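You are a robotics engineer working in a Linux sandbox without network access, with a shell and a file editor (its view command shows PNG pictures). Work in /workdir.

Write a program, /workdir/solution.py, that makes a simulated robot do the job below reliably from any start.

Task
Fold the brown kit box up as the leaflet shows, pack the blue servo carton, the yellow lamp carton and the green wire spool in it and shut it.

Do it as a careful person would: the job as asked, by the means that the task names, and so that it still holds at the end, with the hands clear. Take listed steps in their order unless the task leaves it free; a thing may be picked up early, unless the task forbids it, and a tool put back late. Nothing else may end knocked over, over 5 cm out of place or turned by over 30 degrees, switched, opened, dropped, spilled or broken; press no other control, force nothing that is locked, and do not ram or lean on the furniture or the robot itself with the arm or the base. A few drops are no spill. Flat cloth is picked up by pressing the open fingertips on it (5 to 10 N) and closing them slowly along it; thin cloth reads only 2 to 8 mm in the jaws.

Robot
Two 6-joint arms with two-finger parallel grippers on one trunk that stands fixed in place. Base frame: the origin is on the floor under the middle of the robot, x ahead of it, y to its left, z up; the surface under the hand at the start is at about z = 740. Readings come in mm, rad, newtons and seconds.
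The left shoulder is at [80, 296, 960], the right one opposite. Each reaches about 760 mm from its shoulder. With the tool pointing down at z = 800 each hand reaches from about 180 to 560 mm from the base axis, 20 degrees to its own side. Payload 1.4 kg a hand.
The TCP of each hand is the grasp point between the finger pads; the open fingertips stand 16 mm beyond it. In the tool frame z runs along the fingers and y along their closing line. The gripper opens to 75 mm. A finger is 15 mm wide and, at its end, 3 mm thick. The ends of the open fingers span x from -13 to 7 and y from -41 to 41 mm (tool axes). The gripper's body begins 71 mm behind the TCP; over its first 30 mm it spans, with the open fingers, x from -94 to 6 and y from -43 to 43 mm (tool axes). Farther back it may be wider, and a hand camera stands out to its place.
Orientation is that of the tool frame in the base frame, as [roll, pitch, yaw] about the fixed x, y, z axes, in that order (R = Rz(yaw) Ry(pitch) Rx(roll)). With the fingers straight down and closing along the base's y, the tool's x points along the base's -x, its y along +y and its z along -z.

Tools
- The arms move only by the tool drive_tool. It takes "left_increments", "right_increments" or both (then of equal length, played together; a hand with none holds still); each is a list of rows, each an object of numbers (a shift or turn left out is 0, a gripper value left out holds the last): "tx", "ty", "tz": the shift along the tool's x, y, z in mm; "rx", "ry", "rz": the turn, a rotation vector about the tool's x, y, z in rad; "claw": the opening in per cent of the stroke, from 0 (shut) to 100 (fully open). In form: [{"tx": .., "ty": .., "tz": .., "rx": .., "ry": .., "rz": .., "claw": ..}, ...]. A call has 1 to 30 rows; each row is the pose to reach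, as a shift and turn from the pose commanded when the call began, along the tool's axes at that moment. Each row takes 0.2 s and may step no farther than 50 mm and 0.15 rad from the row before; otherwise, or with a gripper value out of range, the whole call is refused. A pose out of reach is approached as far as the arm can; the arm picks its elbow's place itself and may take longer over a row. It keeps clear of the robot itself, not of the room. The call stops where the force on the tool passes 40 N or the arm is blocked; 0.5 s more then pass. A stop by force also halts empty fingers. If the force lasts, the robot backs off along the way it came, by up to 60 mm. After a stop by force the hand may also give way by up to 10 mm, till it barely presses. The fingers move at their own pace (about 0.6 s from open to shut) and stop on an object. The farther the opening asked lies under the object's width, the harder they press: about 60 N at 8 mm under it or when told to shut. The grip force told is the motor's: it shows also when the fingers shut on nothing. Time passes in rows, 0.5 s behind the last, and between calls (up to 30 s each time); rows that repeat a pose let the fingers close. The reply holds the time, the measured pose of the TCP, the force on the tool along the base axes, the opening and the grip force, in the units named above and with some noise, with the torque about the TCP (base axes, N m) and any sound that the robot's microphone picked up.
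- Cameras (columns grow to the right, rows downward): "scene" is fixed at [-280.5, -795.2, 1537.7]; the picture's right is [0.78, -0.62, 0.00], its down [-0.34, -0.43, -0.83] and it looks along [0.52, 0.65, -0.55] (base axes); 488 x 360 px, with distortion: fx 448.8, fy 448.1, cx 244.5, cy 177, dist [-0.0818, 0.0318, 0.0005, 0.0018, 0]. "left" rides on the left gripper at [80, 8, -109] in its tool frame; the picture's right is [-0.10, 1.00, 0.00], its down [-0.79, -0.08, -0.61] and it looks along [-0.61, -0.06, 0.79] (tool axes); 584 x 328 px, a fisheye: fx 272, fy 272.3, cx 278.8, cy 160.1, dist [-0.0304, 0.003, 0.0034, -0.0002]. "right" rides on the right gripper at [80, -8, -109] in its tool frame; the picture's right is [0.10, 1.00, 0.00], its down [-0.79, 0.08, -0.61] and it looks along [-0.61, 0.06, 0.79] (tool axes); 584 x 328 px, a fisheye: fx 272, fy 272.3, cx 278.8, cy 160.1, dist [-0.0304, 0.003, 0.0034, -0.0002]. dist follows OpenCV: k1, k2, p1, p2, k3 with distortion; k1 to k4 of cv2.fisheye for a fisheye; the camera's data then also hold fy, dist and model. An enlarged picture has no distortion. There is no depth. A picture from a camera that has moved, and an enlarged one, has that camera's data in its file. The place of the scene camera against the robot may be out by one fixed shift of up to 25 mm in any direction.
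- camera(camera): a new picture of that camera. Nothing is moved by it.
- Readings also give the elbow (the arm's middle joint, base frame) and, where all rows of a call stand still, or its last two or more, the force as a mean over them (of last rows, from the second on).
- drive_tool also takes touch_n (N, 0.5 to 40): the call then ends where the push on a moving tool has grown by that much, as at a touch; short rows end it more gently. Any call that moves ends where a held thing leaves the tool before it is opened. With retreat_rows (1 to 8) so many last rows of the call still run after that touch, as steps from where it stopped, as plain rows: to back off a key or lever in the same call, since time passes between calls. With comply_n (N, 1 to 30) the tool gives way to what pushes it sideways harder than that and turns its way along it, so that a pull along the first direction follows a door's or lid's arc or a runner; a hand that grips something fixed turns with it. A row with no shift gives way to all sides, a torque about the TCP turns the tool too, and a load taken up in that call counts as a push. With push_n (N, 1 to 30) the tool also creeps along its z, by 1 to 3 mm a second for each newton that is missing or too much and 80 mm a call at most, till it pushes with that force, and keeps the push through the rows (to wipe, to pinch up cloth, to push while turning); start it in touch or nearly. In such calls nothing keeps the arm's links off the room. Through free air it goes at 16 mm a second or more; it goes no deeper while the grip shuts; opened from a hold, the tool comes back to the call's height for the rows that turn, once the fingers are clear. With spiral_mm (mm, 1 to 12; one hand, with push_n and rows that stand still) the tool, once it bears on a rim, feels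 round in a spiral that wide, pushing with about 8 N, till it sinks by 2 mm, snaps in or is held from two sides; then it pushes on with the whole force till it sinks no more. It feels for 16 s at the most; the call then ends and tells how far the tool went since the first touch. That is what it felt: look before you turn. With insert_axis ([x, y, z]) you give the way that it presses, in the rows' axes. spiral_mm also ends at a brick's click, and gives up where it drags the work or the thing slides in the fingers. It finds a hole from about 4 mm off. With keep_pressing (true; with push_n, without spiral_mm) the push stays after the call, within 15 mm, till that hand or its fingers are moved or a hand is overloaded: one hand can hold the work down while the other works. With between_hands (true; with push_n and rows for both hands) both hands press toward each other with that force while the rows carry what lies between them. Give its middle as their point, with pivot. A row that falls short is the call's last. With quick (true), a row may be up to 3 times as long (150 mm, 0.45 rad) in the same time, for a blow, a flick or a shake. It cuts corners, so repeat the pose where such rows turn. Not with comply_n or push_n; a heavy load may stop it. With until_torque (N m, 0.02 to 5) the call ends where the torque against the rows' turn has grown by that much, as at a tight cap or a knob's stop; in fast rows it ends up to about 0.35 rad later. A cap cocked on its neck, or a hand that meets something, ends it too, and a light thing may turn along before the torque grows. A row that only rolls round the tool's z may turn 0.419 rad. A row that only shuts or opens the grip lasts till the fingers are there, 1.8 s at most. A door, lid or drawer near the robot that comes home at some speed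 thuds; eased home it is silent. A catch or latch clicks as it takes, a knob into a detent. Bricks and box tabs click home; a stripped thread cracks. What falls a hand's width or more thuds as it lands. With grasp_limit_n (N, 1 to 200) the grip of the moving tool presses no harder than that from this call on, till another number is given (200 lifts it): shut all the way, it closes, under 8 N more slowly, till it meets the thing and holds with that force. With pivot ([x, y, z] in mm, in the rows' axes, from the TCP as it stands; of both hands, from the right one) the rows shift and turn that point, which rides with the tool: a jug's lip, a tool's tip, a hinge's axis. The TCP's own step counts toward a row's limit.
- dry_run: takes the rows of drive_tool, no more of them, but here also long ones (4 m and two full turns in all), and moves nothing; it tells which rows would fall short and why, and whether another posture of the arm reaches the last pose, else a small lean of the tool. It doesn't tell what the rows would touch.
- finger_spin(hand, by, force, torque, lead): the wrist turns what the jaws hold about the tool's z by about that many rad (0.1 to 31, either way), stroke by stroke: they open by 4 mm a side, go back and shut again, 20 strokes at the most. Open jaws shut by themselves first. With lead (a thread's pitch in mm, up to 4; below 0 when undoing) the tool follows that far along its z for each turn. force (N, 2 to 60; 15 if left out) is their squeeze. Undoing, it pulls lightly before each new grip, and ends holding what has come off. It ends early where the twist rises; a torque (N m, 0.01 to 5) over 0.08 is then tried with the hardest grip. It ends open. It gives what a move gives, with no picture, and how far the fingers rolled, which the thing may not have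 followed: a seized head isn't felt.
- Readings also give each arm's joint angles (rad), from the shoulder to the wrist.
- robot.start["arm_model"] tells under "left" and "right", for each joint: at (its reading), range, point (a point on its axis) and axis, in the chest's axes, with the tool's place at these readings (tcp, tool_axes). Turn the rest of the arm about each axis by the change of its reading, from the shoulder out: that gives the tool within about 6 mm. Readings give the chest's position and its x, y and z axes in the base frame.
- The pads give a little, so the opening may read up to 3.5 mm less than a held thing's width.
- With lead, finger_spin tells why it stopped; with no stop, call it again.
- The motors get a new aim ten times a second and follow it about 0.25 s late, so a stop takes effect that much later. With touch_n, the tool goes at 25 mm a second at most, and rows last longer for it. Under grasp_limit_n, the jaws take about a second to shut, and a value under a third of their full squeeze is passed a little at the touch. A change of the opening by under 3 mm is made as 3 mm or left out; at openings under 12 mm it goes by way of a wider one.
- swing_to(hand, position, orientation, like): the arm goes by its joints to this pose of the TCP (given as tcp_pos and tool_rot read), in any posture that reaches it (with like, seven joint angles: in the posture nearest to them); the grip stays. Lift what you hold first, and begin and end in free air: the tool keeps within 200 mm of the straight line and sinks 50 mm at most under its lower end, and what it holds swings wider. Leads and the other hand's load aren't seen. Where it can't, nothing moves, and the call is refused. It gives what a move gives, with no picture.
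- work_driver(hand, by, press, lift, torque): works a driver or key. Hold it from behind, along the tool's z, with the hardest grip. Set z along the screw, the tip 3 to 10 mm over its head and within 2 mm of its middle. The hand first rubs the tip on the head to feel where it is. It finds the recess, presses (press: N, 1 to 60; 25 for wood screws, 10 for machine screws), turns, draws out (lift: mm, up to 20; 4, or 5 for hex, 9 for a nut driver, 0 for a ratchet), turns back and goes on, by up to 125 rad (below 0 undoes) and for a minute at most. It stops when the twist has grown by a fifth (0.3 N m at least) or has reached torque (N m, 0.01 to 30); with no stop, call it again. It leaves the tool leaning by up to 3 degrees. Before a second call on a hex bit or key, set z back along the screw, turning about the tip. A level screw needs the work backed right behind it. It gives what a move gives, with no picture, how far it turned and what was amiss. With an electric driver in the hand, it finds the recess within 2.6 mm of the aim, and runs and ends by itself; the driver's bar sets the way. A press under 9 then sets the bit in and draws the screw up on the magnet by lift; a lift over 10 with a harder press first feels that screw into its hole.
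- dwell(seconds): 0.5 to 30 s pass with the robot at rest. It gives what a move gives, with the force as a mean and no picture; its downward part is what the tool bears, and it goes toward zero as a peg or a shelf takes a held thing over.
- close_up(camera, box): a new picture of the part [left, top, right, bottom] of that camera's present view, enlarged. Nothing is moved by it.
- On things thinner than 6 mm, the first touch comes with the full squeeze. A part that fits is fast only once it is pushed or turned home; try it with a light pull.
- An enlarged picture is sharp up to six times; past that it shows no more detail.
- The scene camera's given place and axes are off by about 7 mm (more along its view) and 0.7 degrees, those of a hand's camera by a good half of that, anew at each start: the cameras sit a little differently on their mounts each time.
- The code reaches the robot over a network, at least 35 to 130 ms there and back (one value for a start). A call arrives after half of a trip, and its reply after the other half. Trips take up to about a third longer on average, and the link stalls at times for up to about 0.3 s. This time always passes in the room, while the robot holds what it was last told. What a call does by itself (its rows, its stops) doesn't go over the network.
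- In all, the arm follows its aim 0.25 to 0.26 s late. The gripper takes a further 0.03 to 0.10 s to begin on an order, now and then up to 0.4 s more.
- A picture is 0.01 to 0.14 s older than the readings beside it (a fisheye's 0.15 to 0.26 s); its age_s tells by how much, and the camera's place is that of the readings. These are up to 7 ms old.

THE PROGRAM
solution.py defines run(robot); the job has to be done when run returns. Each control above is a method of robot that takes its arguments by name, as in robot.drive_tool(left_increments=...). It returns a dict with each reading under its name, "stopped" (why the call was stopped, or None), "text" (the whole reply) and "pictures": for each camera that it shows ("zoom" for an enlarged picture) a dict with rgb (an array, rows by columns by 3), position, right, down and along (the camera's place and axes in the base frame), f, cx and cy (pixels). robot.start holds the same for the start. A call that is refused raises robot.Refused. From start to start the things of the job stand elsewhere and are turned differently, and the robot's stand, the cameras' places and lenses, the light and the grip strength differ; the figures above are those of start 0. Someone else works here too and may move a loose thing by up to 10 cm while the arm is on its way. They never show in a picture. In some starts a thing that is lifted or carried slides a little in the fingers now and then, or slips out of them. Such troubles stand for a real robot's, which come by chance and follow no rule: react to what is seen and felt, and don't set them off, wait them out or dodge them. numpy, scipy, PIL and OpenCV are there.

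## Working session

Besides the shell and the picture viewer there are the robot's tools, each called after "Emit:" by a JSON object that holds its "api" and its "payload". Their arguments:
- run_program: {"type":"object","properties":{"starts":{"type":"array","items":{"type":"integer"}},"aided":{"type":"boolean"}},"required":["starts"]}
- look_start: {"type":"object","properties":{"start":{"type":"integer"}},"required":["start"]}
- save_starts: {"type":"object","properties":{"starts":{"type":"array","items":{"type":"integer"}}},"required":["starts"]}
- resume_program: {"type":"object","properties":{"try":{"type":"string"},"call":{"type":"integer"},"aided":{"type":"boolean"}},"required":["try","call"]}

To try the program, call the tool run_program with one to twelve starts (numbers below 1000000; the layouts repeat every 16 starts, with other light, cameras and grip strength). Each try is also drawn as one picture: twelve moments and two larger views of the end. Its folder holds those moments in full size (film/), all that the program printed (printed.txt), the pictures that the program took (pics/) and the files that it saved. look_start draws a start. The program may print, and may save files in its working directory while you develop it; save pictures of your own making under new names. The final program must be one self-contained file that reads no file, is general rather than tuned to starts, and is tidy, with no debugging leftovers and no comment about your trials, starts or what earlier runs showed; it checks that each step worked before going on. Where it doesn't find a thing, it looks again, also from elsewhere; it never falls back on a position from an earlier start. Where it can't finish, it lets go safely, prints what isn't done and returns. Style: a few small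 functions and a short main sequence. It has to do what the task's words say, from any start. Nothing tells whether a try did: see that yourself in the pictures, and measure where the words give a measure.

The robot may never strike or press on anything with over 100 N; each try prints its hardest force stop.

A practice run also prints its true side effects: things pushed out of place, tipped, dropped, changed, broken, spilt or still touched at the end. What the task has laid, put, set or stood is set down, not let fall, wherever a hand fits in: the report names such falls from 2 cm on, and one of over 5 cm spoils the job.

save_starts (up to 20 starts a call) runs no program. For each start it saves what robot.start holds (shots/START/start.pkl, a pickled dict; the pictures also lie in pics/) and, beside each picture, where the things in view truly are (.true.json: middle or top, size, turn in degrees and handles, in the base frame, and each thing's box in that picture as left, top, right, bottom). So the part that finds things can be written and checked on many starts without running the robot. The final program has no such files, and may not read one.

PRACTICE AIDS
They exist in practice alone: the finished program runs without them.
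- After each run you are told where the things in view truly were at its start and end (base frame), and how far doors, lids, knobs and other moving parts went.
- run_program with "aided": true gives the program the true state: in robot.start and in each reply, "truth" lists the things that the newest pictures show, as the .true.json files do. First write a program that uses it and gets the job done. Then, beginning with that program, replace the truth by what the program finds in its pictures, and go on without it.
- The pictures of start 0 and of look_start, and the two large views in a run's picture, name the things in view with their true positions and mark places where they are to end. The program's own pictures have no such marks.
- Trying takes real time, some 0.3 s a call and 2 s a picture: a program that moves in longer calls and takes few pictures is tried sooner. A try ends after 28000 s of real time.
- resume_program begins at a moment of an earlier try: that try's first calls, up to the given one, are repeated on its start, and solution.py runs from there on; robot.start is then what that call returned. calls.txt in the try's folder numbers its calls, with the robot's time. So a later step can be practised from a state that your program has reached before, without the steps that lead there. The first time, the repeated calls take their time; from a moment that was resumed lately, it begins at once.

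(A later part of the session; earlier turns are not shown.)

View /workdir/v/b.png

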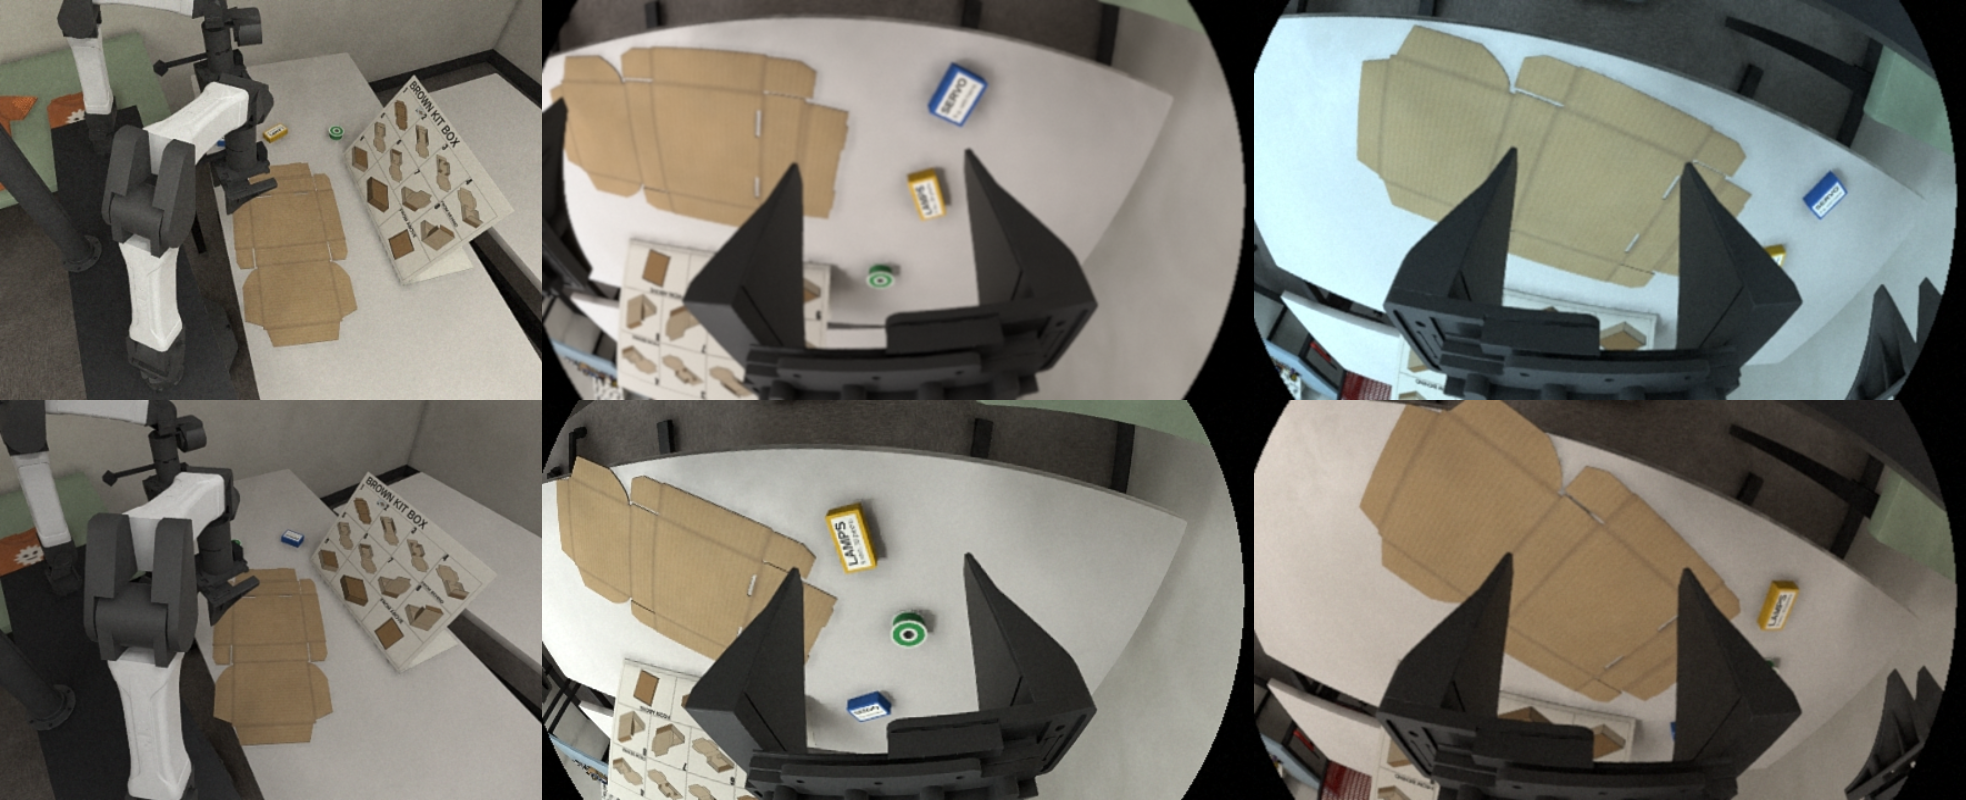

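View /workdir/v/a.png

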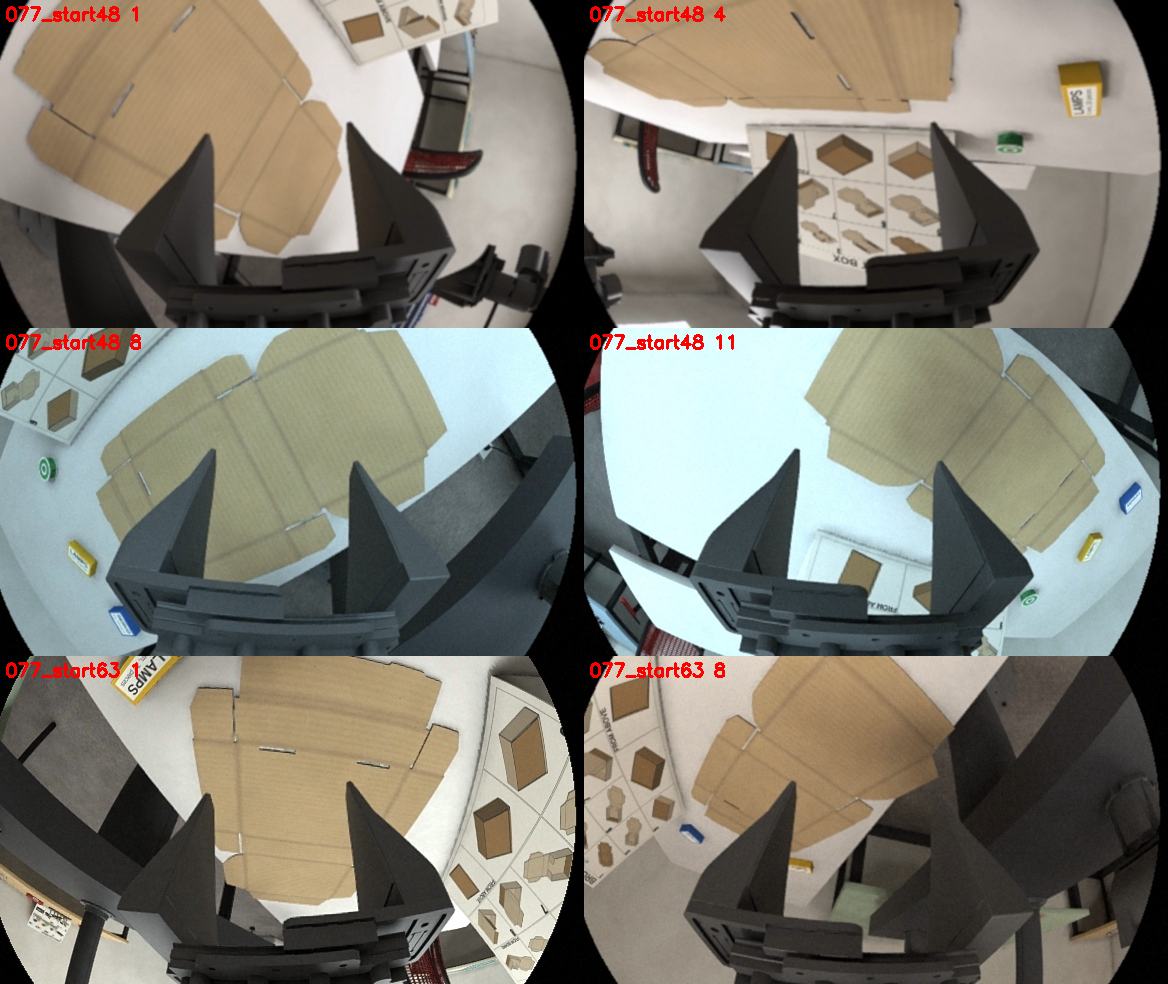

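```bash
cd /workdir; ls shots | tr '\n' ' '; echo; grep -n "MARK" runs/077_start56/dev.txt | cut -c1-150; grep -n "MARK" runs/077_start52/dev.txt | cut -c1-150; wc -l runs/077_start56/dev.txt runs/077_start52/dev.txt
```

```text
0 1 10 11 12 13 14 15 2 3 4 5 6 7 8 9 
23:MARK surveyed 90.9 (351,-81,174) 
183:MARK sides 550.0 (288,-253,104) rs88 rfe-21 rbe-24 ls89 lfe-33 lbe-43
364:MARK pried 1104.4 (378,-82,162) wt48 rs91 rfe91 rbe93 ls89 lfe94 lbe92
407:MARK pried 1187.4 (377,-82,163) fw5 wt54 iw19 l-3 rs90 rfe91 rbe97 ls92 lfe93 lbe91
462:MARK pried 1338.3 (370,-13,164) fw39 wt47 iw9 bw5 rs89 rfe90 rbe96 ls92 lfe82 lbe87
507:MARK pried 1428.8 (371,-19,164) wt62 iw33 bw3 l-3 rs88 rfe91 rbe98 ls92 lfe92 lbe94
550:MARK pried 1512.0 (374,-18,164) wt67 iw28 rs87 rfe92 rbe96 ls92 lfe91 lbe94
601:MARK pried 1623.9 (372,-14,164) fw3 wt65 iw31 bw3 l-4 rs86 rfe90 rbe99 ls91 lfe92 lbe94
650:MARK end 1760.0 (350,32,174) fw6 wt63 iw23 l-3 rs87 rfe90 rbe97 ls91 lfe92 lbe94
25:MARK surveyed 90.8 (349,-174,98) 
115:MARK sides 393.8 (301,-140,138) rs89 rfe-41 rbe-42 ls95 lfe-43 lbe-44
299:MARK pried 929.3 (399,19,22) wt29 l-5 rs91 rfe91 rbe92 rlw-3 ls89 lfe100 lbe88
362:MARK pried 1084.5 (357,15,3) fw51 wt35 iw65 l-3 rs92 rfe88 rbe90 ls92 lfe90 lbe87
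412:MARK pried 1200.4 (358,15,4) fw49 wt44 iw67 l-4 rs89 rfe86 rbe91 ls88 lfe85 lbe89
492:MARK end 1542.5 (359,15,3) fw52 wt48 iw35 l-4 rs86 rfe86 rbe89 ls86 lfe86 lbe89
  650 runs/077_start56/dev.txt
  492 runs/077_start52/dev.txt
 1142 total
```

```bash
cd /workdir/dev; cat p9_main.py
```

```text
# ---------------------------------------------------------------- the job

def recover(hand, closely):
    """Both hands let go, and one looks at the box afresh; if wanted, also at each crease that is in doubt."""
    rig = hand.rig
    for each in rig.hands:
        each.let_go()
    rig.doubt = {name: max(doubt, 8 if abs(rig.box.angles[name]) > FLAT else 3) for name, doubt in rig.doubt.items()}
    inspect(hand, *(name for name in CREASES if closely and rig.doubt[name] > 10 and name not in rig.locked))


def until(rig, goal, done, move, tries):
    """Repeat a move till the goal is seen to be reached, and recover from the troubles on the way."""
    troubles, recovered = 0, 0
    while troubles < 5:
        try:
            if recovered < troubles:
                recover(rig.hands[troubles % 2], troubles == recovered + 1)
                recovered = troubles
            if done():
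                return
            if not tries:
                break
            tries -= 1
            move()
        except Trouble as trouble:
            troubles += 1
            print('TROUBLE', trouble)
            print(f"Trouble with {goal}: {trouble}.")
    raise Trouble(f"{goal} keeps failing")


def fold(rig, name, least, move, *how, tries=5):
    """Repeat a move till a crease stays folded by the least angle."""
    until(rig, f"folding the {name}", lambda: rig.box.angles[name] >= least, lambda: move(rig, *how), tries)


def folded(rig, names):
    return sum(rig.box.angles[name] for name in names)


def raise_side(rig, name, demands):
    """The next move for a side. Prying goes on till the pinch meets ever lower demands, the sooner if the box can be slid for it."""
    angle, movable = rig.box.angles[name], max(rig.box.angles[side] for side in SIDES) > 45
    if angle > 45:
        push_in(rig, name, 155)
    elif angle > RAISED and max(ease_of_turning(rig, name), (angle - 35) / 15 if movable else -9) > next(demands, -9):
        turn_up(rig, name)
    else:
        pry(rig, name)


def fold_sides(rig):
    """The side that is easier to get at comes first; should it fail, it is tried again after the other."""
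    def ease(name):
        return ease_of_turning(rig, name) - 5 * (rig.inland(rig.box.frame(name)[:3, 3]) < 60)

    waiting = sorted(SIDES, key=ease, reverse=True)
    for _ in range(6):
        name = waiting.pop(0)
        try:
            fold(rig, name, 86, raise_side, name, iter((-0.3, -0.6, -1)), tries=11)
        except Trouble:
            waiting.append(name)
            recover(rig.hands[0], True)
        if not waiting:
            mark(rig, 'sides')
            return
    raise Trouble("the sides do not stay up")


def fold_ears(rig):
    """Fold the ears that can be got at."""
    for name in EARS:
        if "back" in name or rig.box.angles["front wall"] < 25:
            fold(rig, name, 85, push_ear, name)


def fold_front(rig):
    def attempt():
        fold_ears(rig)
        until(rig, "lifting the inner wall", lambda: folded(rig, FRONT) > 23, lambda: pry(rig, "inner wall"), 8)
        fold_ears(rig)
        for name in SIDES:
            fold(rig, name, 86, push_in, name, 95)
        mark(rig, 'pried')
        roll_front(rig)
        if rig.locked:
            seat_front(rig)

    until(rig, "locking the front wall", lambda: rig.locked and rig.clicks, attempt, 6)
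    mark(rig, 'front')


def fold_lid(rig):
    def attempt():
        fold_ears(rig)
        until(rig, "lifting the lid flap", lambda: folded(rig, BACK) > 26, lambda: pry(rig, "lid flap"), 8)
        raise_lid(rig)

    until(rig, "raising the back wall", lambda: rig.box.angles["back wall"] > 31, attempt, 4)
    mark(rig, 'raised')
    for name in WINGS:
        fold(rig, name, 78, twist, name, 154)
    fold(rig, "lid flap", 52, twist, "lid flap", 126)
    mark(rig, 'wings')


def fill(rig):
    """The box is packed where it can be shut."""
    work, hold = lowering(), tucking()
    until(rig, "placing the box", lambda: share_out(rig, work.stages_for(rig.box), work, hold).hand, lambda: arrange(rig, work, hold, "lid"), 3)
    for name in ITEMS:
        fetches = cycle((True, True, False))
        until(rig, f"packing the {name}", lambda: name in rig.packed, lambda: pack(rig, name, next(fetches)), 12)
    mark(rig, 'packed')


def shut(rig):
    """Wings that stand too far out, or have caught on the sides, are pushed in; if they catch again, they are creased harder."""
    def attempt():
        if rig.box.angles["back wall"] < 25 or rig.box.angles["lid flap"] < 40:
            fold_lid(rig)
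        rig.doubt |= dict.fromkeys(WINGS, 8)
        inspect(rig.hands[0], *WINGS)
        for name in sorted(WINGS, key=rig.box.angles.get):
            if sum(caught) > 1 and rig.box.angles[name] < 90:
                twist(rig, name, 158)
            elif rig.box.angles[name] < 85.5 + 8 * any(caught):
                push_in(rig, name, 115)
        caught.append(not shut_lid(rig))

    caught = []
    until(rig, "shutting the lid", lambda: "lid" in rig.locked, attempt, 6)


def withdraw(rig, letting_go):
    for step in [Hand.let_go] * letting_go + [Hand.park]:
        for hand in rig.hands:
            with suppress(Trouble):
                step(hand)


def run(robot):
    rig = Rig(robot)
    steps = {"finding the things": survey, "raising the sides": fold_sides, "locking the front wall": fold_front,
             "raising the lid": fold_lid, "packing the items": fill, "shutting the box": shut}
    try:
        for name in [*steps]:
            steps[name](rig)
            del steps[name]
        print("The box is folded, packed and shut.")
    except Trouble as trouble:
        print(f"Stopped, since {trouble}. Not done: {', '.join(steps)}.")
    finally:
        withdraw(rig, bool(steps))
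```

Emit:
{"api": "save_starts", "payload": {"starts": [64,65,66,67,68,69,70,71,72,73,74,75,76,77,78,79,48,63,80,81]}}

```text
shots/64: start.pkl, pics/000_scene.true.json, pics/000_right.true.json, pics/000_left.true.json
shots/65: start.pkl, pics/000_scene.true.json, pics/000_right.true.json, pics/000_left.true.json
shots/66: start.pkl, pics/000_scene.true.json, pics/000_right.true.json, pics/000_left.true.json
shots/67: start.pkl, pics/000_scene.true.json, pics/000_right.true.json, pics/000_left.true.json
shots/68: start.pkl, pics/000_scene.true.json, pics/000_right.true.json, pics/000_left.true.json
shots/69: start.pkl, pics/000_scene.true.json, pics/000_right.true.json, pics/000_left.true.json
shots/70: start.pkl, pics/000_scene.true.json, pics/000_right.true.json, pics/000_left.true.json
shots/71: start.pkl, pics/000_scene.true.json, pics/000_right.true.json, pics/000_left.true.json
shots/72: start.pkl, pics/000_scene.true.json, pics/000_right.true.json, pics/000_left.true.json
shots/73: start.pkl, pics/000_scene.true.json, pics/000_right.true.json, pics/000_left.true.json
shots/74: start.pkl, pics/000_scene.true.json, pics/000_right.true.json, pics/000_left.true.json
shots/75: start.pkl, pics/000_scene.true.json, pics/000_right.true.json, pics/000_left.true.json
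shots/76: start.pkl, pics/000_scene.true.json, pics/000_right.true.json, pics/000_left.true.json
shots/77: start.pkl, pics/000_scene.true.json, pics/000_right.true.json, pics/000_left.true.json
shots/78: start.pkl, pics/000_scene.true.json, pics/000_right.true.json, pics/000_left.true.json
shots/79: start.pkl, pics/000_scene.true.json, pics/000_right.true.json, pics/000_left.true.json
shots/48: start.pkl, pics/000_scene.true.json, pics/000_right.true.json, pics/000_left.true.json
shots/63: start.pkl, pics/000_scene.true.json, pics/000_right.true.json, pics/000_left.true.json
shots/80: start.pkl, pics/000_scene.true.json, pics/000_right.true.json, pics/000_left.true.json
shots/81: start.pkl, pics/000_scene.true.json, pics/000_right.true.json, pics/000_left.true.json
```

```bash
cd /workdir; sed -n 335,560p runs/077_start56/dev.txt | cut -c1-170
```

```text
    see85 l t1015 122/7 (371,12,175) lfe93 | true (372,14,175)  
PUSH right side 95
  plan (371,12,175) -inf None way [[380.0, -85.0, 162.0]]
SLIDE [  9. -97. -13.] right side right 0.91
    see86 r t1035 92/20 (371,13,176)  | true (372,14,175)  
     . pinched right side [ 13.1 -25.5   0.8] [-0.22, -0.04, -0.98] w2  bw-0 l-0
     . carried w2  bw0 l-0
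    see87 r t1047 96/22 (379,-82,163) lfe96 | true (377,-80,162)  
  plan (379,-82,163) -0.33 left way None
    see88 r t1053 154/12 (379,-82,163) lbe92 | true (377,-80,162)  
  hold right [18.4 52.1  2.2] [0.09, -0.14, -0.99]
    see89 l t1060 161/17 (377,-81,163)  | true (377,-80,162)  
  work left [[0.43, -0.75, -0.5], [-0.25, 0.43, -0.87], [133.29, -7.68, 43.48]]
     . [0. 0. 0.] [0. 0. 0.] lag[-0.8  1.2  1. ] [-0. -0.  0.]   
     . [0. 0. 0.] [0.  0.  0.1] lag[-1.1  0.8  0.3] [ 0.6 -0.2 -0. ]   
     . [-1.8  0.  -0.2] [-0.1  0.1 -0. ] lag[-0.3  0.7  3.3] [ 0.4 -1.2  0. ]   rs92
     . held   rs92
    see90 l t1073 157/22 (378,-81,163)  | true (377,-80,162)  
PUSH left side 95
  plan (378,-81,163) 0.12 right way None
    see91 l t1080 112/10 (377,-82,163)  | true (377,-80,162)  
  hold left [ 23.5 -32.7   5.5] [-0.35, 0.01, -0.94]
    see92 r t1090 132/8 (376,-81,163)  | true (377,-80,162)  
  work right [[-0.49, 0.85, -0.17], [0.09, -0.15, -0.98], [-128.78, 3.26, 50.4]]
     . [0. 0. 0.] [0. 0. 0.] lag[-2.2  1.3  0.6] [-0.  0.  0.]   rbe96
     . [0. 0. 0.] [-0.2  0.1  0.1] lag[-1.8  0.7  0.4] [-0.3  0.2  0.3]   rbe96
     . [ 1.  -0.  -0.1] [-0.3  0.2  0.1] lag[ 0.5 -1.2  2.2] [-0.1  0.2  0.2]   rbe96 ls92
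     . held   rbe96 ls92
    see93 r t1103 147/6 (378,-82,162)  | true (377,-80,162)  
MARK pried 1104.4 (378,-82,162) wt48 rs91 rfe91 rbe93 ls89 lfe94 lbe92
ROLL
  plan (378,-82,162) -0.19 left way None
    see94 r t1117 156/18 (377,-81,163)  | true (377,-80,162)  
  hold right [16.5 47.9  2.4] [0.0, -0.33, -0.94]
    see95 l t1124 132/27 (377,-83,162)  | true (377,-80,162)  | amiss l
  work left [[0.99, 0.09, -0.1], [-0.14, 0.66, -0.74], [-3.71, -206.89, 27.39]]
     . [0. 0. 0.] [0. 0. 0.] lag[-0.2 -0.8 -0.7] [ 0.  -0.1  0. ]   rbe96
     . [0. 0. 0.] [-0.  -0.1 -0.1] lag[-1.4 -0.3  0.8] [-0.  -0.1  0. ]   rbe96
     . [0. 0. 0.] [-0.1 -0.1  0. ] lag[-0.2  0.2  1.9] [-0.3  0.3 -0. ]   rbe96
     . [-0.   1.   0.5] [-0.  -0.2  0.3] lag[ 0.3 -0.8 -3.6] [ 0.4 -0.1 -0.1]   wt53 rbe96
     . [-0.   2.   1.2] [-0.2 -0.1 -0.2] lag[0.5 2.  3.8] [ 0.6 -0.1 -0.2]   fw10 wt54 rbe96
     . [-0.   2.4  1.4] [-0.  -0.1  0.3] lag[ 3.  -1.9 -7.6] [ 0.5 -0.  -0.2]   fw9 wt89 iw8 rbe96
     . [-0.   2.4  1.4] [ 0.   0.1 -0.6] lag[ 3.3 -2.9 -8.1] [ 0.4  0.  -0.2]   fw9 wt91 iw8 rbe96
     . [-0.   1.6  0.4] [ 0.1  0.  -1.4] lag[-0.7  4.2  4.7] [ 0.3  0.1 -0.2] w46  wt63 iw4 rbe96
     . [-0.   1.6  0.4] [ 0.   0.5 -1.2] lag[-0.8  4.   4.9] [ 0.1  0.3 -0.2] w46  wt63 iw4 rbe96
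     . [-0.   1.5  0.8] [-0.1  1.  -0.8] lag[4.3 6.5 1. ] [ 0.7 -0.2 -0.2] w46  fw7 wt98 iw9 rbe96
     . [-0.   1.5  0.8] [ 0.   2.1 -1. ] lag[ 4.6  3.5 -0.2] [ 0.7 -0.1 -0.2] w46  fw8 wt102 iw9 rbe96
     . [-0.   1.7 -1. ] [ 0.3  2.6 -1.1] lag[ 0.8 -0.2  5.2] [ 0.8  0.1 -0.4] w46  fw5 wt132 iw9 rbe96
     . [-0.   2.5 -2. ] [ 0.7  2.  -0.3] lag[-6.2 -8.2  1.5] [ 0.9  0.2 -0.5] w42  fw5 wt141 iw9 rbe96
     . [-0.   2.5 -2. ] [0.6 0.5 0.3] lag[-5.7 -7.7  1.3] [ 0.6 -0.1 -0.2] w42  fw4 wt141 iw9 rbe96
     . [-0.   3.5 -3. ] [ 0.5 -0.9  0.9] lag[-6.6 -7.2  0.4] [ 0.5 -0.3 -0.3] w41  wt138 iw8 rbe96
     . [-0.   3.5 -3. ] [ 0.3 -2.1  1.3] lag[-5.7 -5.3 -1.3] [ 0.7 -0.3 -0.2] w42  wt134 iw7 rbe96
     . [-0.   3.5 -5. ] [-0.1 -2.8  1.3] lag[-5.2 -5.8  1.4] [ 0.6 -0.5 -0. ] w41  wt136 iw8 rbe96
     . [-0.   2.5 -7. ] [-0.2 -3.6  1.7] lag[-5.  -6.6  4.4] [ 0.2 -0.8  0.1] w38  wt138 iw8 rbe96
     . [-0.   1.5 -8. ] [0. 0. 0.] lag[-5.7 -8.4  5.8] [ 0.4  0.3 -0.3] w38  wt143 iw9 rbe96
     . [-0.   1.5 -8. ] [ 0.1 -1.5  1.5] lag[-5.3 -7.7  6.3] [ 0.1  0.1 -0.1] w38  wt144 iw9 rbe96
     . [ 0.  0. -9.] [ 0.2 -2.9  3. ] lag[-6.1 -3.8  4.7] [-0.4  1.1 -0.1] w38  wt140 iw9 rbe96
     . [ 0.  0. -9.] [ 0.  -3.5  3.8] lag[-5.9 -2.4  4.1] [ 0.4  0.5 -0.1] w38  wt139 iw9 rbe96
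     . [ 0. -1. -9.] [-0.2 -4.   4.5] lag[-13.5  38.3  21.1] [ 0.2  2.1 -0.1] w35  wt78 rbe96
     . [ 0. -1. -9.] [-0.3 -1.4  6.5] lag[-8.  23.5 16.8] [ 0.8  0.6 -0.1] w35  wt78 rbe96
     . [ 0.  0. -9.] [-0.2  0.   8.5] lag[0.  0.6 1.3] [ 0.1  0.2 -0.3] w32  wt78 rbe96
     . [ 0.  0. -9.] [-0.2  0.1  8.7] lag[ 0.4  0.6 -0. ] [ 0.2  0.4 -0.2] w25  wt78 rbe96
     . [ 0.  0. -6.] [-0.1  0.1  8.7] lag[ 3.1 -0.3 -2.5] [-0.2  0.4 -0.3] w17  wt78 rbe96
     . squeezed   wt78 rbe96
     . eased 13   wt78 rbe96
     . eased 13   wt78 rbe96
     . eased 17   wt78 rbe96
     . eased 10   wt78 rbe96
     . eased 7   wt78 rbe96
    see96 l t1178 180/54 (376,-81,163) fw5 wt54 iw22 rs91 rfe91 ls92 lfe93 | true (377,-80,162) fw-0 wt78 iw1 | amiss b
  apart [ 58.8  34.   78.6  72.6 147.6]
    see97 l t1185 164/13 (377,-82,163) iw19 | true (377,-80,162) fw-0 wt78 iw1 
MARK pried 1187.4 (377,-82,163) fw5 wt54 iw19 l-3 rs90 rfe91 rbe97 ls92 lfe93 lbe91
ROLL
  plan (377,-82,163) -0.98 left way [[370.0, -14.0, 165.0]]
SLIDE [-7. 68.  2.] left side right 0.96
    see98 r t1228 143/31 (378,-81,163)  | true (377,-80,162) fw-0 wt78 iw1 
     . pinched left side [  9.  -52.6  -3.4] [0.0, -0.03, -1.0] w2  fw0 wt78 iw1
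     . carried w2  fw0 wt78 iw1
    see99 r t1240 118/10 (371,-16,164) wt58 rfe94 | true (371,-16,164) wt78 iw1 
  plan (371,-16,164) -0.31 left way None
    see100 r t1252 196/9 (371,-17,164)  | true (371,-16,164) fw0 wt78 iw1 
  hold right [43.4 37.5  3.6] [0.09, -0.15, -0.99]
    see101 l t1259 109/30 (370,-13,164)  | true (371,-16,164) wt78 iw1 | amiss l
  work left [[1.0, 0.0, -0.0], [-0.0, 0.67, -0.74], [-14.0, -206.44, 26.88]]
     . [0. 0. 0.] [0. 0. 0.] lag[-1.9  0.2  0.1] [-0.  0.  0.]   fw0 wt78 iw1
     . [0. 0. 0.] [-0.2  0.1 -0. ] lag[-0.6  1.1  2.2] [ 0.1 -0.2 -0. ]   fw0 wt78 iw1
     . [0. 0. 0.] [-0.2  0.1  0.2] lag[ 0.9 -0.9 -0.2] [ 0.4 -1.   0. ]   fw0 wt78 iw1
     . [-0.   1.   0.5] [-0.1 -0.1  0.3] lag[ 0.4 -3.5 -3.6] [ 0.6 -0.6 -0.2]   fw0 wt78 iw1
     . [-0.   2.   1.2] [-0.1 -0.4 -0. ] lag[ 1.1 -4.5 -4.1] [ 1.1 -1.3 -0.2]   wt81 iw2
     . [-0.   2.   1.2] [ 0.  -0.8 -0.3] lag[ 0.3 -4.8 -4.3] [ 1.1 -1.6 -0.2]   wt81 iw2
     . [-0.   2.4  1.4] [ 0.1 -1.4 -0.6] lag[ 0.4 -1.6 -1.7] [ 0.7 -1.4 -0.2]   wt92 iw3
     . [0.  1.6 0.4] [ 0.1 -1.5 -0.8] lag[-1.3  0.9  2.6] [ 0.3 -0.9  0.1] w46  wt82 iw3
     . [0.  1.5 0.8] [ 0.  -1.5 -0.5] lag[0.7 5.5 2.2] [ 0.7 -0.8  0. ] w46  wt97 iw3
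     . [-0.   1.7 -1. ] [-0.  -0.6 -0.6] lag[0.6 6.5 7.6] [ 0.8 -1.2 -0.2] w43  wt123 iw6
     . [-0.   1.7 -1. ] [ 0.   0.1 -0. ] lag[-0.8  4.5  6.1] [ 0.7 -1.  -0.1] w43  wt124 iw5
     . [ 0.   2.5 -2. ] [-0.1  0.6  0.5] lag[-0.6 -1.3  2.6] [ 1.2 -0.9 -0.3] w43  wt137 iw7
     . [ 0.   3.5 -3. ] [-0.   0.1  1. ] lag[-1.9 -4.7  0.6] [ 1.4 -0.9 -0.3] w40  wt141 iw8
     . [ 0.   3.5 -5. ] [-0.  -0.8  1.4] lag[-2.5 -4.7  4.5] [ 1.1 -0.9 -0.1] w40  wt145 iw8
     . [ 0.   3.5 -5. ] [ 0.  -2.   2.4] lag[-1.5 -2.2  2.4] [ 0.7 -1.   0.1] w40  wt142 iw8
     . [ 0.   2.5 -7. ] [ 0.  -2.6  2.9] lag[-2.8  4.7  8.1] [ 0.1 -0.8 -0. ] w40  fw-0 wt147 iw8
     . [ 0.   1.5 -8. ] [0. 0. 0.] lag[-4.4  2.5 12.8] [ 0.2 -0.2  0. ] w37  fw-0 wt158 iw8 rfe103 lfe103
     . [ 0.   1.5 -8. ] [-0.  -0.5  2.1] lag[-4.1  2.5 11.8] [ 1.2 -0.6 -0.1] w37  fw-0 wt158 iw8 rfe103 lfe103
     . [ 0.  0. -9.] [-0.1 -1.   4. ] lag[-3.2  8.3 10. ] [ 0.4 -0.2  0.2] w37  fw-0 wt153 iw7
     . [ 0.  0. -9.] [-0.1 -0.5  5.5] lag[-4.2  8.   7.8] [ 0.3 -0.2  0.2] w37  fw-0 wt150 iw7
     . [ 0. -1. -9.] [-0.2 -0.1  6.5] lag[-4.3  9.6  3.5] [ 1.  -0.2  0.2] w37  fw-0 wt144 iw7
     . [ 0. -1. -9.] [-0.3  0.7  6.8] lag[-3.3  8.6  3.7] [ 1.1 -0.6  0.3] w37  fw-0 wt145 iw7
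     . [ 0.  0. -9.] [-0.4  1.4  7.2] lag[-1.8  2.6  1.3] [ 1.1 -0.7  0.2] w32  wt150 iw7
     . [ 0.  0. -9.] [-0.5  1.6  7.4] lag[-1.  -1.8 -1.6] [ 1.1 -0.7  0.2] w25  wt154 iw8 rfe97 lfe97
     . [ 0.  0. -6.] [-0.6  1.4  7.1] lag[ 0.6 -2.5 -4.9] [ 1.1 -0.7  0.3] w17  wt155 iw8 rfe98 lfe99
     . squeezed   fw0 wt91 iw2
     . eased 13   fw-0 wt90 iw2 lfe102
     . eased 13   fw-0 wt90 iw2 lfe102
     . eased 17   fw-0 wt90 iw2 lfe102
     . eased 10   fw-0 wt90 iw2 lfe102
     . eased 7   fw-0 wt90 iw2 lfe102
    see102 l t1311 147/52 (370,-1,164) fw44 iw-2 rfe91 lfe89 | true (371,-16,164) fw-0 wt89 iw2 rs90 ls92 lfe94 | amiss rfe lfe
  apart [ 29.8  32.2  37.8 115.8 111.8]
    see103 l t1316 183/65 (366,-4,164) fw37 wt52 rfe88 ls90 lfe85 lbe88 | true (371,-16,164) fw-0 wt89 rs90 rfe94 lfe94 | amiss lfe
  apart [ 82.6 103.8  97.2 259.8 252.2]
    see104 l t1322 138/41 (366,-4,164) rfe85 ls85 lfe89 | true (371,-16,164) fw-0 wt89 iw2 bw0 rs90 rfe94 ls92 lfe94 lbe92 | amiss lfe
  apart [122.2 158.4 139.  373.2 360.4]
    see105 l t1326 166/54 (367,-12,164) fw23 wt56 iw9 rfe95 ls88 lfe78 lbe93 | true (371,-16,164) fw-0 wt89 iw2 bw0 rs90 lfe94 | amiss fw
  apart [146.8 214.8 183.  504.2 494. ]
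    see106 l t1331 157/55 (365,-4,164) wt45 iw6 rfe86 lfe83 | true (371,-16,164) fw-0 wt89 iw2 bw0 rs90 rfe94 ls92 lfe94 lbe92 
  apart [175.2 264.8 226.  628.2 587.4]
    see107 l t1335 68/48 (370,-13,164) iw9 rs89 rfe90 ls92 | true (371,-16,164) fw-0 wt89 iw2 bw0 rfe94 lfe94 lbe92 
MARK pried 1338.3 (370,-13,164) fw39 wt47 iw9 bw5 rs89 rfe90 rbe96 ls92 lfe82 lbe87
ROLL
  plan (370,-13,164) -0.26 left way None
    see108 r t1354 148/53 (371,-14,165) bw1 | true (371,-16,164) fw-0 wt89 iw2 lfe94 lbe92 | amiss iw
  hold right [-52.3  45.    3. ] [0.0, -0.34, -0.94]
    see109 l t1361 79/63 (370,-20,164) iw-40 | true (371,-16,164) fw0 wt89 iw2 lfe94 lbe92 | amiss wt iw l
  work left [[1.0, 0.0, -0.0], [-0.0, 0.67, -0.74], [-14.0, -206.44, 26.88]]
     . [0. 0. 0.] [0. 0. 0.] lag[-1.2 -0.4  0. ] [ 0.  0. -0.]   fw0 wt89 iw2 rfe94 lfe94 lbe92
     . [0. 0. 0.] [-0.1 -0.   0. ] lag[-3.1 -0.6  0.4] [ 0.6  0.4 -0.2]   fw0 wt89 iw2 rfe94 lfe94 lbe92
     . [0. 0. 0.] [-0.3 -0.1  0.1] lag[1.  1.5 1.5] [0.1 0.1 0.1]   fw0 wt89 iw2 rfe94 lfe94 lbe92
     . [-0.   1.   0.5] [-0.2  0.   0.2] lag[ 0.2 -5.1 -4. ] [ 0.8 -0.8  0.2]   fw0 wt89 iw2 rfe94 lfe94 lbe92
     . [-0.   1.   0.5] [-0.2 -0.5 -0.1] lag[ 0.8 -3.  -2.9] [ 1.9  0.7 -0.9]   fw0 wt89 iw2 rfe94 lfe94 lbe92
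     . [-0.   2.   1.2] [-0.1 -0.8 -0.3] lag[-1.3 -1.2 -2.7] [ 0.4 -1.5  0.5]   fw1 wt95 iw2 rfe94 lfe94 lbe92
     . [-0.   2.4  1.4] [-0.3 -0.8 -0.7] lag[ 0.6 -4.6 -5.1] [ 0.7 -1.6  0.5]   fw1 wt105 iw3 rfe94 lfe94 lbe92
     . [-0.   2.4  1.4] [-0.2 -1.3 -1.1] lag[-0.1 -4.8 -4.7] [ 0.5 -1.4  0.5]   fw1 wt105 iw3 rfe94 lfe94 lbe92
     . [-0.   1.6  0.4] [-0.2 -1.8 -1.4] lag[0.3 3.  6.4] [ 0.7  0.7 -0.5] w46  fw2 wt91 iw3 rfe94 lfe94 lbe92
     . [-0.   1.6  0.4] [-0.1 -1.7 -0.7] lag[-0.9  1.8  4.6] [-0.2 -1.4  0.5] w46  fw2 wt91 iw3 rfe94 lfe94 lbe92
     . [-0.   1.5  0.8] [-0.1 -1.6 -0.2] lag[ 1.2  3.1 -0.2] [ 0.4 -0.5  0. ] w46  fw3 wt110 iw3 rfe94 lfe94 lbe92
     . [-0.   1.7 -1. ] [-0.1 -1.  -0.4] lag[1.5 6.4 6.6] [ 0.2 -1.   0.6] w44  fw3 wt132 iw5 rfe94 lfe94 lbe92
     . [-0.   1.7 -1. ] [ 0.  -0.3  0. ] lag[0.8 4.2 4.3] [ 1.2 -1.7  0.6] w44  fw3 wt131 iw5 rfe94 lfe94 lbe92
     . [-0.   2.5 -2. ] [0.  0.2 0.3] lag[-0.7 -1.9  2.5] [ 0.8 -1.1  0.4] w44  fw3 wt142 iw6 rfe94 lfe94 lbe92
     . [-0.   3.5 -3. ] [ 0.1 -0.4  0.8] lag[-2.6 -4.   3.5] [ 0.9 -1.4  0.4] w40  fw3 wt147 rfe94 lfe94 lbe92
     . [-0.   3.5 -5. ] [ 0.1 -1.4  1.6] lag[-1.9 -4.1  4.9] [ 0.2 -0.4  0.2] w40  fw1 wt150 rfe94 lfe94 lbe92
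     . [-0.   3.5 -5. ] [ 0.2 -2.5  2.6] lag[-2.4 -2.1  4.1] [ 0.4 -0.9  0.4] w40  fw1 wt148 rfe94 lfe94 lbe92
     . [-0.   2.5 -7. ] [ 0.1 -2.7  2.9] lag[-2.9  4.   9.6] [-0.2 -0.9  0.6] w40  fw-0 wt152 rfe96 lfe96 lbe92
     . [-0.   1.5 -8. ] [0. 0. 0.] lag[-3.7  2.5 12. ] [ 1.  -0.9 -0.3] w37  fw-0 wt157 rfe106 lfe107 lbe92
     . [-0.   1.5 -8. ] [ 0.  -0.5  1.9] lag[-2.   1.9 10.9] [-0.1  0.1  0. ] w37  fw-0 wt157 rfe106 lfe107 lbe92
     . [ 0.  0. -9.] [ 0.1 -0.9  3.7] lag[-4.1  8.5 11. ] [-0.5  0.4 -0.3] w37  fw-0 wt157 rfe102 lfe103 lbe92
     . [ 0.  0. -9.] [ 0.1 -0.6  5.3] lag[-4.8  7.7  9.4] [ 0.6  1.6 -1.2] w37  fw-0 wt155 rfe98 lfe98 lbe92
     . [ 0. -1. -9.] [-0.1 -0.2  6.7] lag[-3.1 10.1  4.3] [-0.9 -0.3  0.2] w37  fw-0 wt150 rfe94 lfe94 lbe92
     . [ 0. -1. -9.] [-0.1  0.6  7.1] lag[-4.8  8.5  4.5] [ 0.1 -0.5  0.1] w37  fw-0 wt150 rfe94 lfe94 lbe92
     . [ 0.  0. -9.] [-0.3  1.2  7.7] lag[-1.5  2.4  0.4] [ 0.6  0.3 -0.3] w32  fw1 wt152 rfe96 lfe96 lbe92
     . [ 0.  0. -9.] [-0.4  1.4  7.7] lag[-1.2 -0.5 -1.9] [ 0.3 -0.4  0.1] w25  fw1 wt155 rfe99 lfe100 lbe92
     . [ 0.  0. -6.] [-0.5  1.4  7.3] lag[-0.4 -1.3 -4.4] [ 0.8 -0.5 -0.1] w17  fw1 wt157 rfe102 lfe103 lbe92
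     . squeezed w1  fw-0 wt155 rfe98 lfe98 lbe92
     . eased 13 w2  fw0 wt93 iw2 rfe94 lfe98 lbe92
     . eased 13 w2  fw0 wt93 iw2 rfe94 lfe97 lbe92
     . eased 17 w2  fw0 wt93 iw2 rfe94 lfe97 lbe92
     . eased 10 w2  fw0 wt93 iw2 rfe94 lfe97 lbe92
     . eased 7 w2  fw0 wt93 iw2 rfe94 lfe97 lbe92
    see110 l t1416 235/63 (373,-17,164) fw12 iw19 rfe92 ls92 lfe93 lbe92 | true (372,-15,164) fw-0 wt93 iw2 | amiss fw
  apart [119.8 124.4 118.4 160.  197.2]
    see111 l t1421 283/65 (373,-18,164) fw5 wt57 iw31 | true (372,-15,164) fw-0 wt93 iw2 | amiss l
  apart [257.6 273.6 272.6 306.6 441.2]
    see112 l t1427 223/29 (371,-19,164) fw2 wt62 | true (372,-15,164) wt93 iw2 
MARK pried 1428.8 (371,-19,164) wt62 iw33 bw3 l-3 rs88 rfe91 rbe98 ls92 lfe92 lbe94
ROLL
  plan (371,-19,164) -0.06 left way None
    see113 r t1439 173/29 (372,-17,164) rbe95 | true (372,-15,164) wt93 iw2 
  hold right [-34.8  45.4   3.2] [-0.0, -0.34, -0.94]
    see114 l t1446 111/38 (371,-16,164)  | true (372,-15,164) wt93 iw2 | amiss l
  work left [[1.0, -0.0, -0.0], [-0.0, 0.67, -0.74], [-14.0, -206.44, 26.88]]
     . [0. 0. 0.] [0. 0. 0.] lag[-0.6  1.1  2.2] [ 0.  -0.1  0. ]   wt93 iw2 l-0
     . [0. 0. 0.] [-0.   0.   0.3] lag[-1.7 -0.3  0.4] [-0.4 -0.7  0.4]   wt93 iw2 l-0
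     . [0. 0. 0.] [-0.2  0.   0.3] lag[-0.6 -0.7  1.8] [ 1.8  0.1 -0.7]   wt93 iw2 l-0
     . [0.  1.  0.5] [-0.2 -0.2  0.7] lag[ 0.3 -4.6 -4.7] [ 0.6 -1.6  0.2]   wt93 iw2 l-0
     . [0.  1.  0.5] [-0.1 -0.6  0.2] lag[ 2.2 -2.2 -5. ] [ 0.2 -1.2 -0. ]   wt93 iw2 l-0
     . [0.  2.  1.2] [-0.  -0.7 -0.4] lag[ 0.7 -5.1 -4.9] [ 0.  -1.2  0.1]   wt93 iw2 l-0
     . [0.  2.  1.2] [ 0.1 -1.2 -0.8] lag[ 1.  -3.9 -4.5] [-0.2  0.4 -0.3]   wt93 iw2 l-0
     . [0.  2.4 1.4] [ 0.1 -1.5 -1.2] lag[-1.6 -1.  -0.5] [-0.5 -0.2  0. ]   wt101 iw3 l-0
     . [0.  1.6 0.4] [ 0.  -1.6 -1.2] lag[-1.3  0.8  4.4] [-0.6 -0.5  0.2] w46  wt93 iw3 l-0
     . [0.  1.5 0.8] [-0.  -1.7 -0.7] lag[0.8 3.6 1.6] [ 0.7  0.9 -1.1] w46  wt108 iw3 l-0
     . [ 0.   1.7 -1. ] [-0.  -1.2 -0.7] lag[1.8 7.  7.7] [-0.6 -1.1  0.4] w44  wt131 iw5 l-0
     . [ 0.   1.7 -1. ] [ 0.1 -0.4 -0.1] lag[-0.6  4.7  5.8] [ 0.2 -1.2  0.3] w44  wt129 iw5 l-0
     . [ 0.   2.5 -2. ] [0.  0.1 0.3] lag[-0.7 -0.7  4.3] [-0.3 -0.7  0.1] w43  wt142 iw6 l-0
     . [ 0.   3.5 -3. ] [ 0.1 -0.4  1. ] lag[-2.4 -3.6  3.4] [ 0.4 -1.5  0.2] w40  wt146 iw6 l-0
     . [ 0.   3.5 -5. ] [ 0.1 -1.3  1.7] lag[-2.4 -3.1  4. ] [-0.4 -0.2  0.1] w40  wt146 iw7 l-0
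     . [ 0.   2.5 -7. ] [ 0.1 -2.1  2.5] lag[-3.6  2.8 10.4] [-0.4 -1.   0.4] w40  wt154 iw7 l-0 rfe96 lfe96
     . [ 0.   1.5 -8. ] [0. 0. 0.] lag[-3.1  1.4 11.7] [ 0.1  0.1 -0. ] w37  wt158 iw9 l-0 rfe104 lfe106
     . [ 0.   1.5 -8. ] [ 0.1 -0.6  2. ] lag[-3.5  1.3 11.5] [ 1.   0.7 -0.6] w37  wt158 iw9 l-0 rfe104 lfe106
     . [ 0.  0. -9.] [ 0.1 -1.2  3.9] lag[-2.6  8.2 10.5] [ 0.3  1.7 -1.2] w37  wt156 iw8 l-0 rfe99 lfe100
     . [ 0.  0. -9.] [ 0.1 -0.8  5.5] lag[-3.9  8.7  8.5] [ 0.6  2.3 -1.5] w37  wt153 iw8 l-0 rfe97 lfe97
     . [-0. -1. -9.] [ 0.  -0.3  6.6] lag[-3.3 10.4  4.1] [-0.9 -0.1 -0.2] w37  wt148 iw8 l-0
     . [-0. -1. -9.] [-0.1  0.5  7.1] lag[-4.   8.8  4. ] [ 0.6  2.3 -1.4] w37  wt148 iw8 l-0
     . [ 0.  0. -9.] [-0.2  1.2  7.5] lag[-1.2  3.1  0.9] [-0.2  0.  -0.1] w32  wt152 iw7 l-0 rfe96 lfe96
     . [ 0.  0. -9.] [-0.3  1.5  7.6] lag[-1.8 -2.5 -1.9] [ 0.8 -0.5 -0.1] w25  wt155 iw7 l-0 rfe98 lfe99
     . [ 0.  0. -6.] [-0.4  1.3  7.2] lag[ 0.4 -2.4 -5.3] [ 0.3 -0.2 -0.2] w17  wt156 iw8 l-0 rfe100 lfe101
     . squeezed   wt94 iw2 lfe96
     . eased 13   wt94 iw2 lfe96
     . eased 13   wt94 iw2 lfe96
     . eased 17   wt94 iw2 lfe96
     . eased 10   wt94 iw2 l-0 lfe96
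     . eased 7   wt94 iw2 lfe96
    see115 l t1499 183/56 (373,-16,164) fw14 iw18 rfe94 ls92 | true (373,-15,164) fw0 wt94 iw2 lfe94 | amiss fw l
  apart [115.   96.4 102.6  86.  149.4]
    see116 l t1504 265/112 (374,-18,164) fw9 lfe93 | true (373,-15,164) fw0 wt94 iw2 | amiss fw l
  apart [115.   96.4 102.6  86.  149.4]
    see117 l t1510 278/37 (374,-18,164) fw1 wt67 iw28 lfe91 | true (373,-15,164) wt94 iw2 
MARK pried 1512.0 (374,-18,164) wt67 iw28 rs87 rfe92 rbe96 ls92 lfe91 lbe94
ROLL
  plan (374,-18,164) 0.22 left way None
    see118 r t1522 160/8 (373,-17,164)  | true (373,-15,164) wt94 iw2 
  hold right [ 8.8 37.1  3. ] [-0.17, -0.3, -0.94]
    see119 l t1528 130/42 (372,-16,164)  | true (373,-15,164) wt94 iw2 | amiss l
  work left [[1.0, 0.0, -0.0], [-0.0, 0.67, -0.74], [-14.0, -206.44, 26.88]]
     . [0. 0. 0.] [0. 0. 0.] lag[-1.1  1.2  0.6] [ 0.  0. -0.]   wt94 iw2
     . [0. 0. 0.] [-0.1  0.2  0. ] lag[-1.2  0.4  0.8] [-0.2 -0.5  0.2]   wt94 iw2
     . [0. 0. 0.] [-0.2  0.2  0.1] lag[-0.8 -0.9  0.9] [-0.4 -0.4  0.2]   wt94 iw2
     . [-0.   1.   0.5] [-0.2  0.   0.3] lag[ 0.6 -5.  -3.6] [-0.3 -0.5  0.3]   wt94 iw2
```

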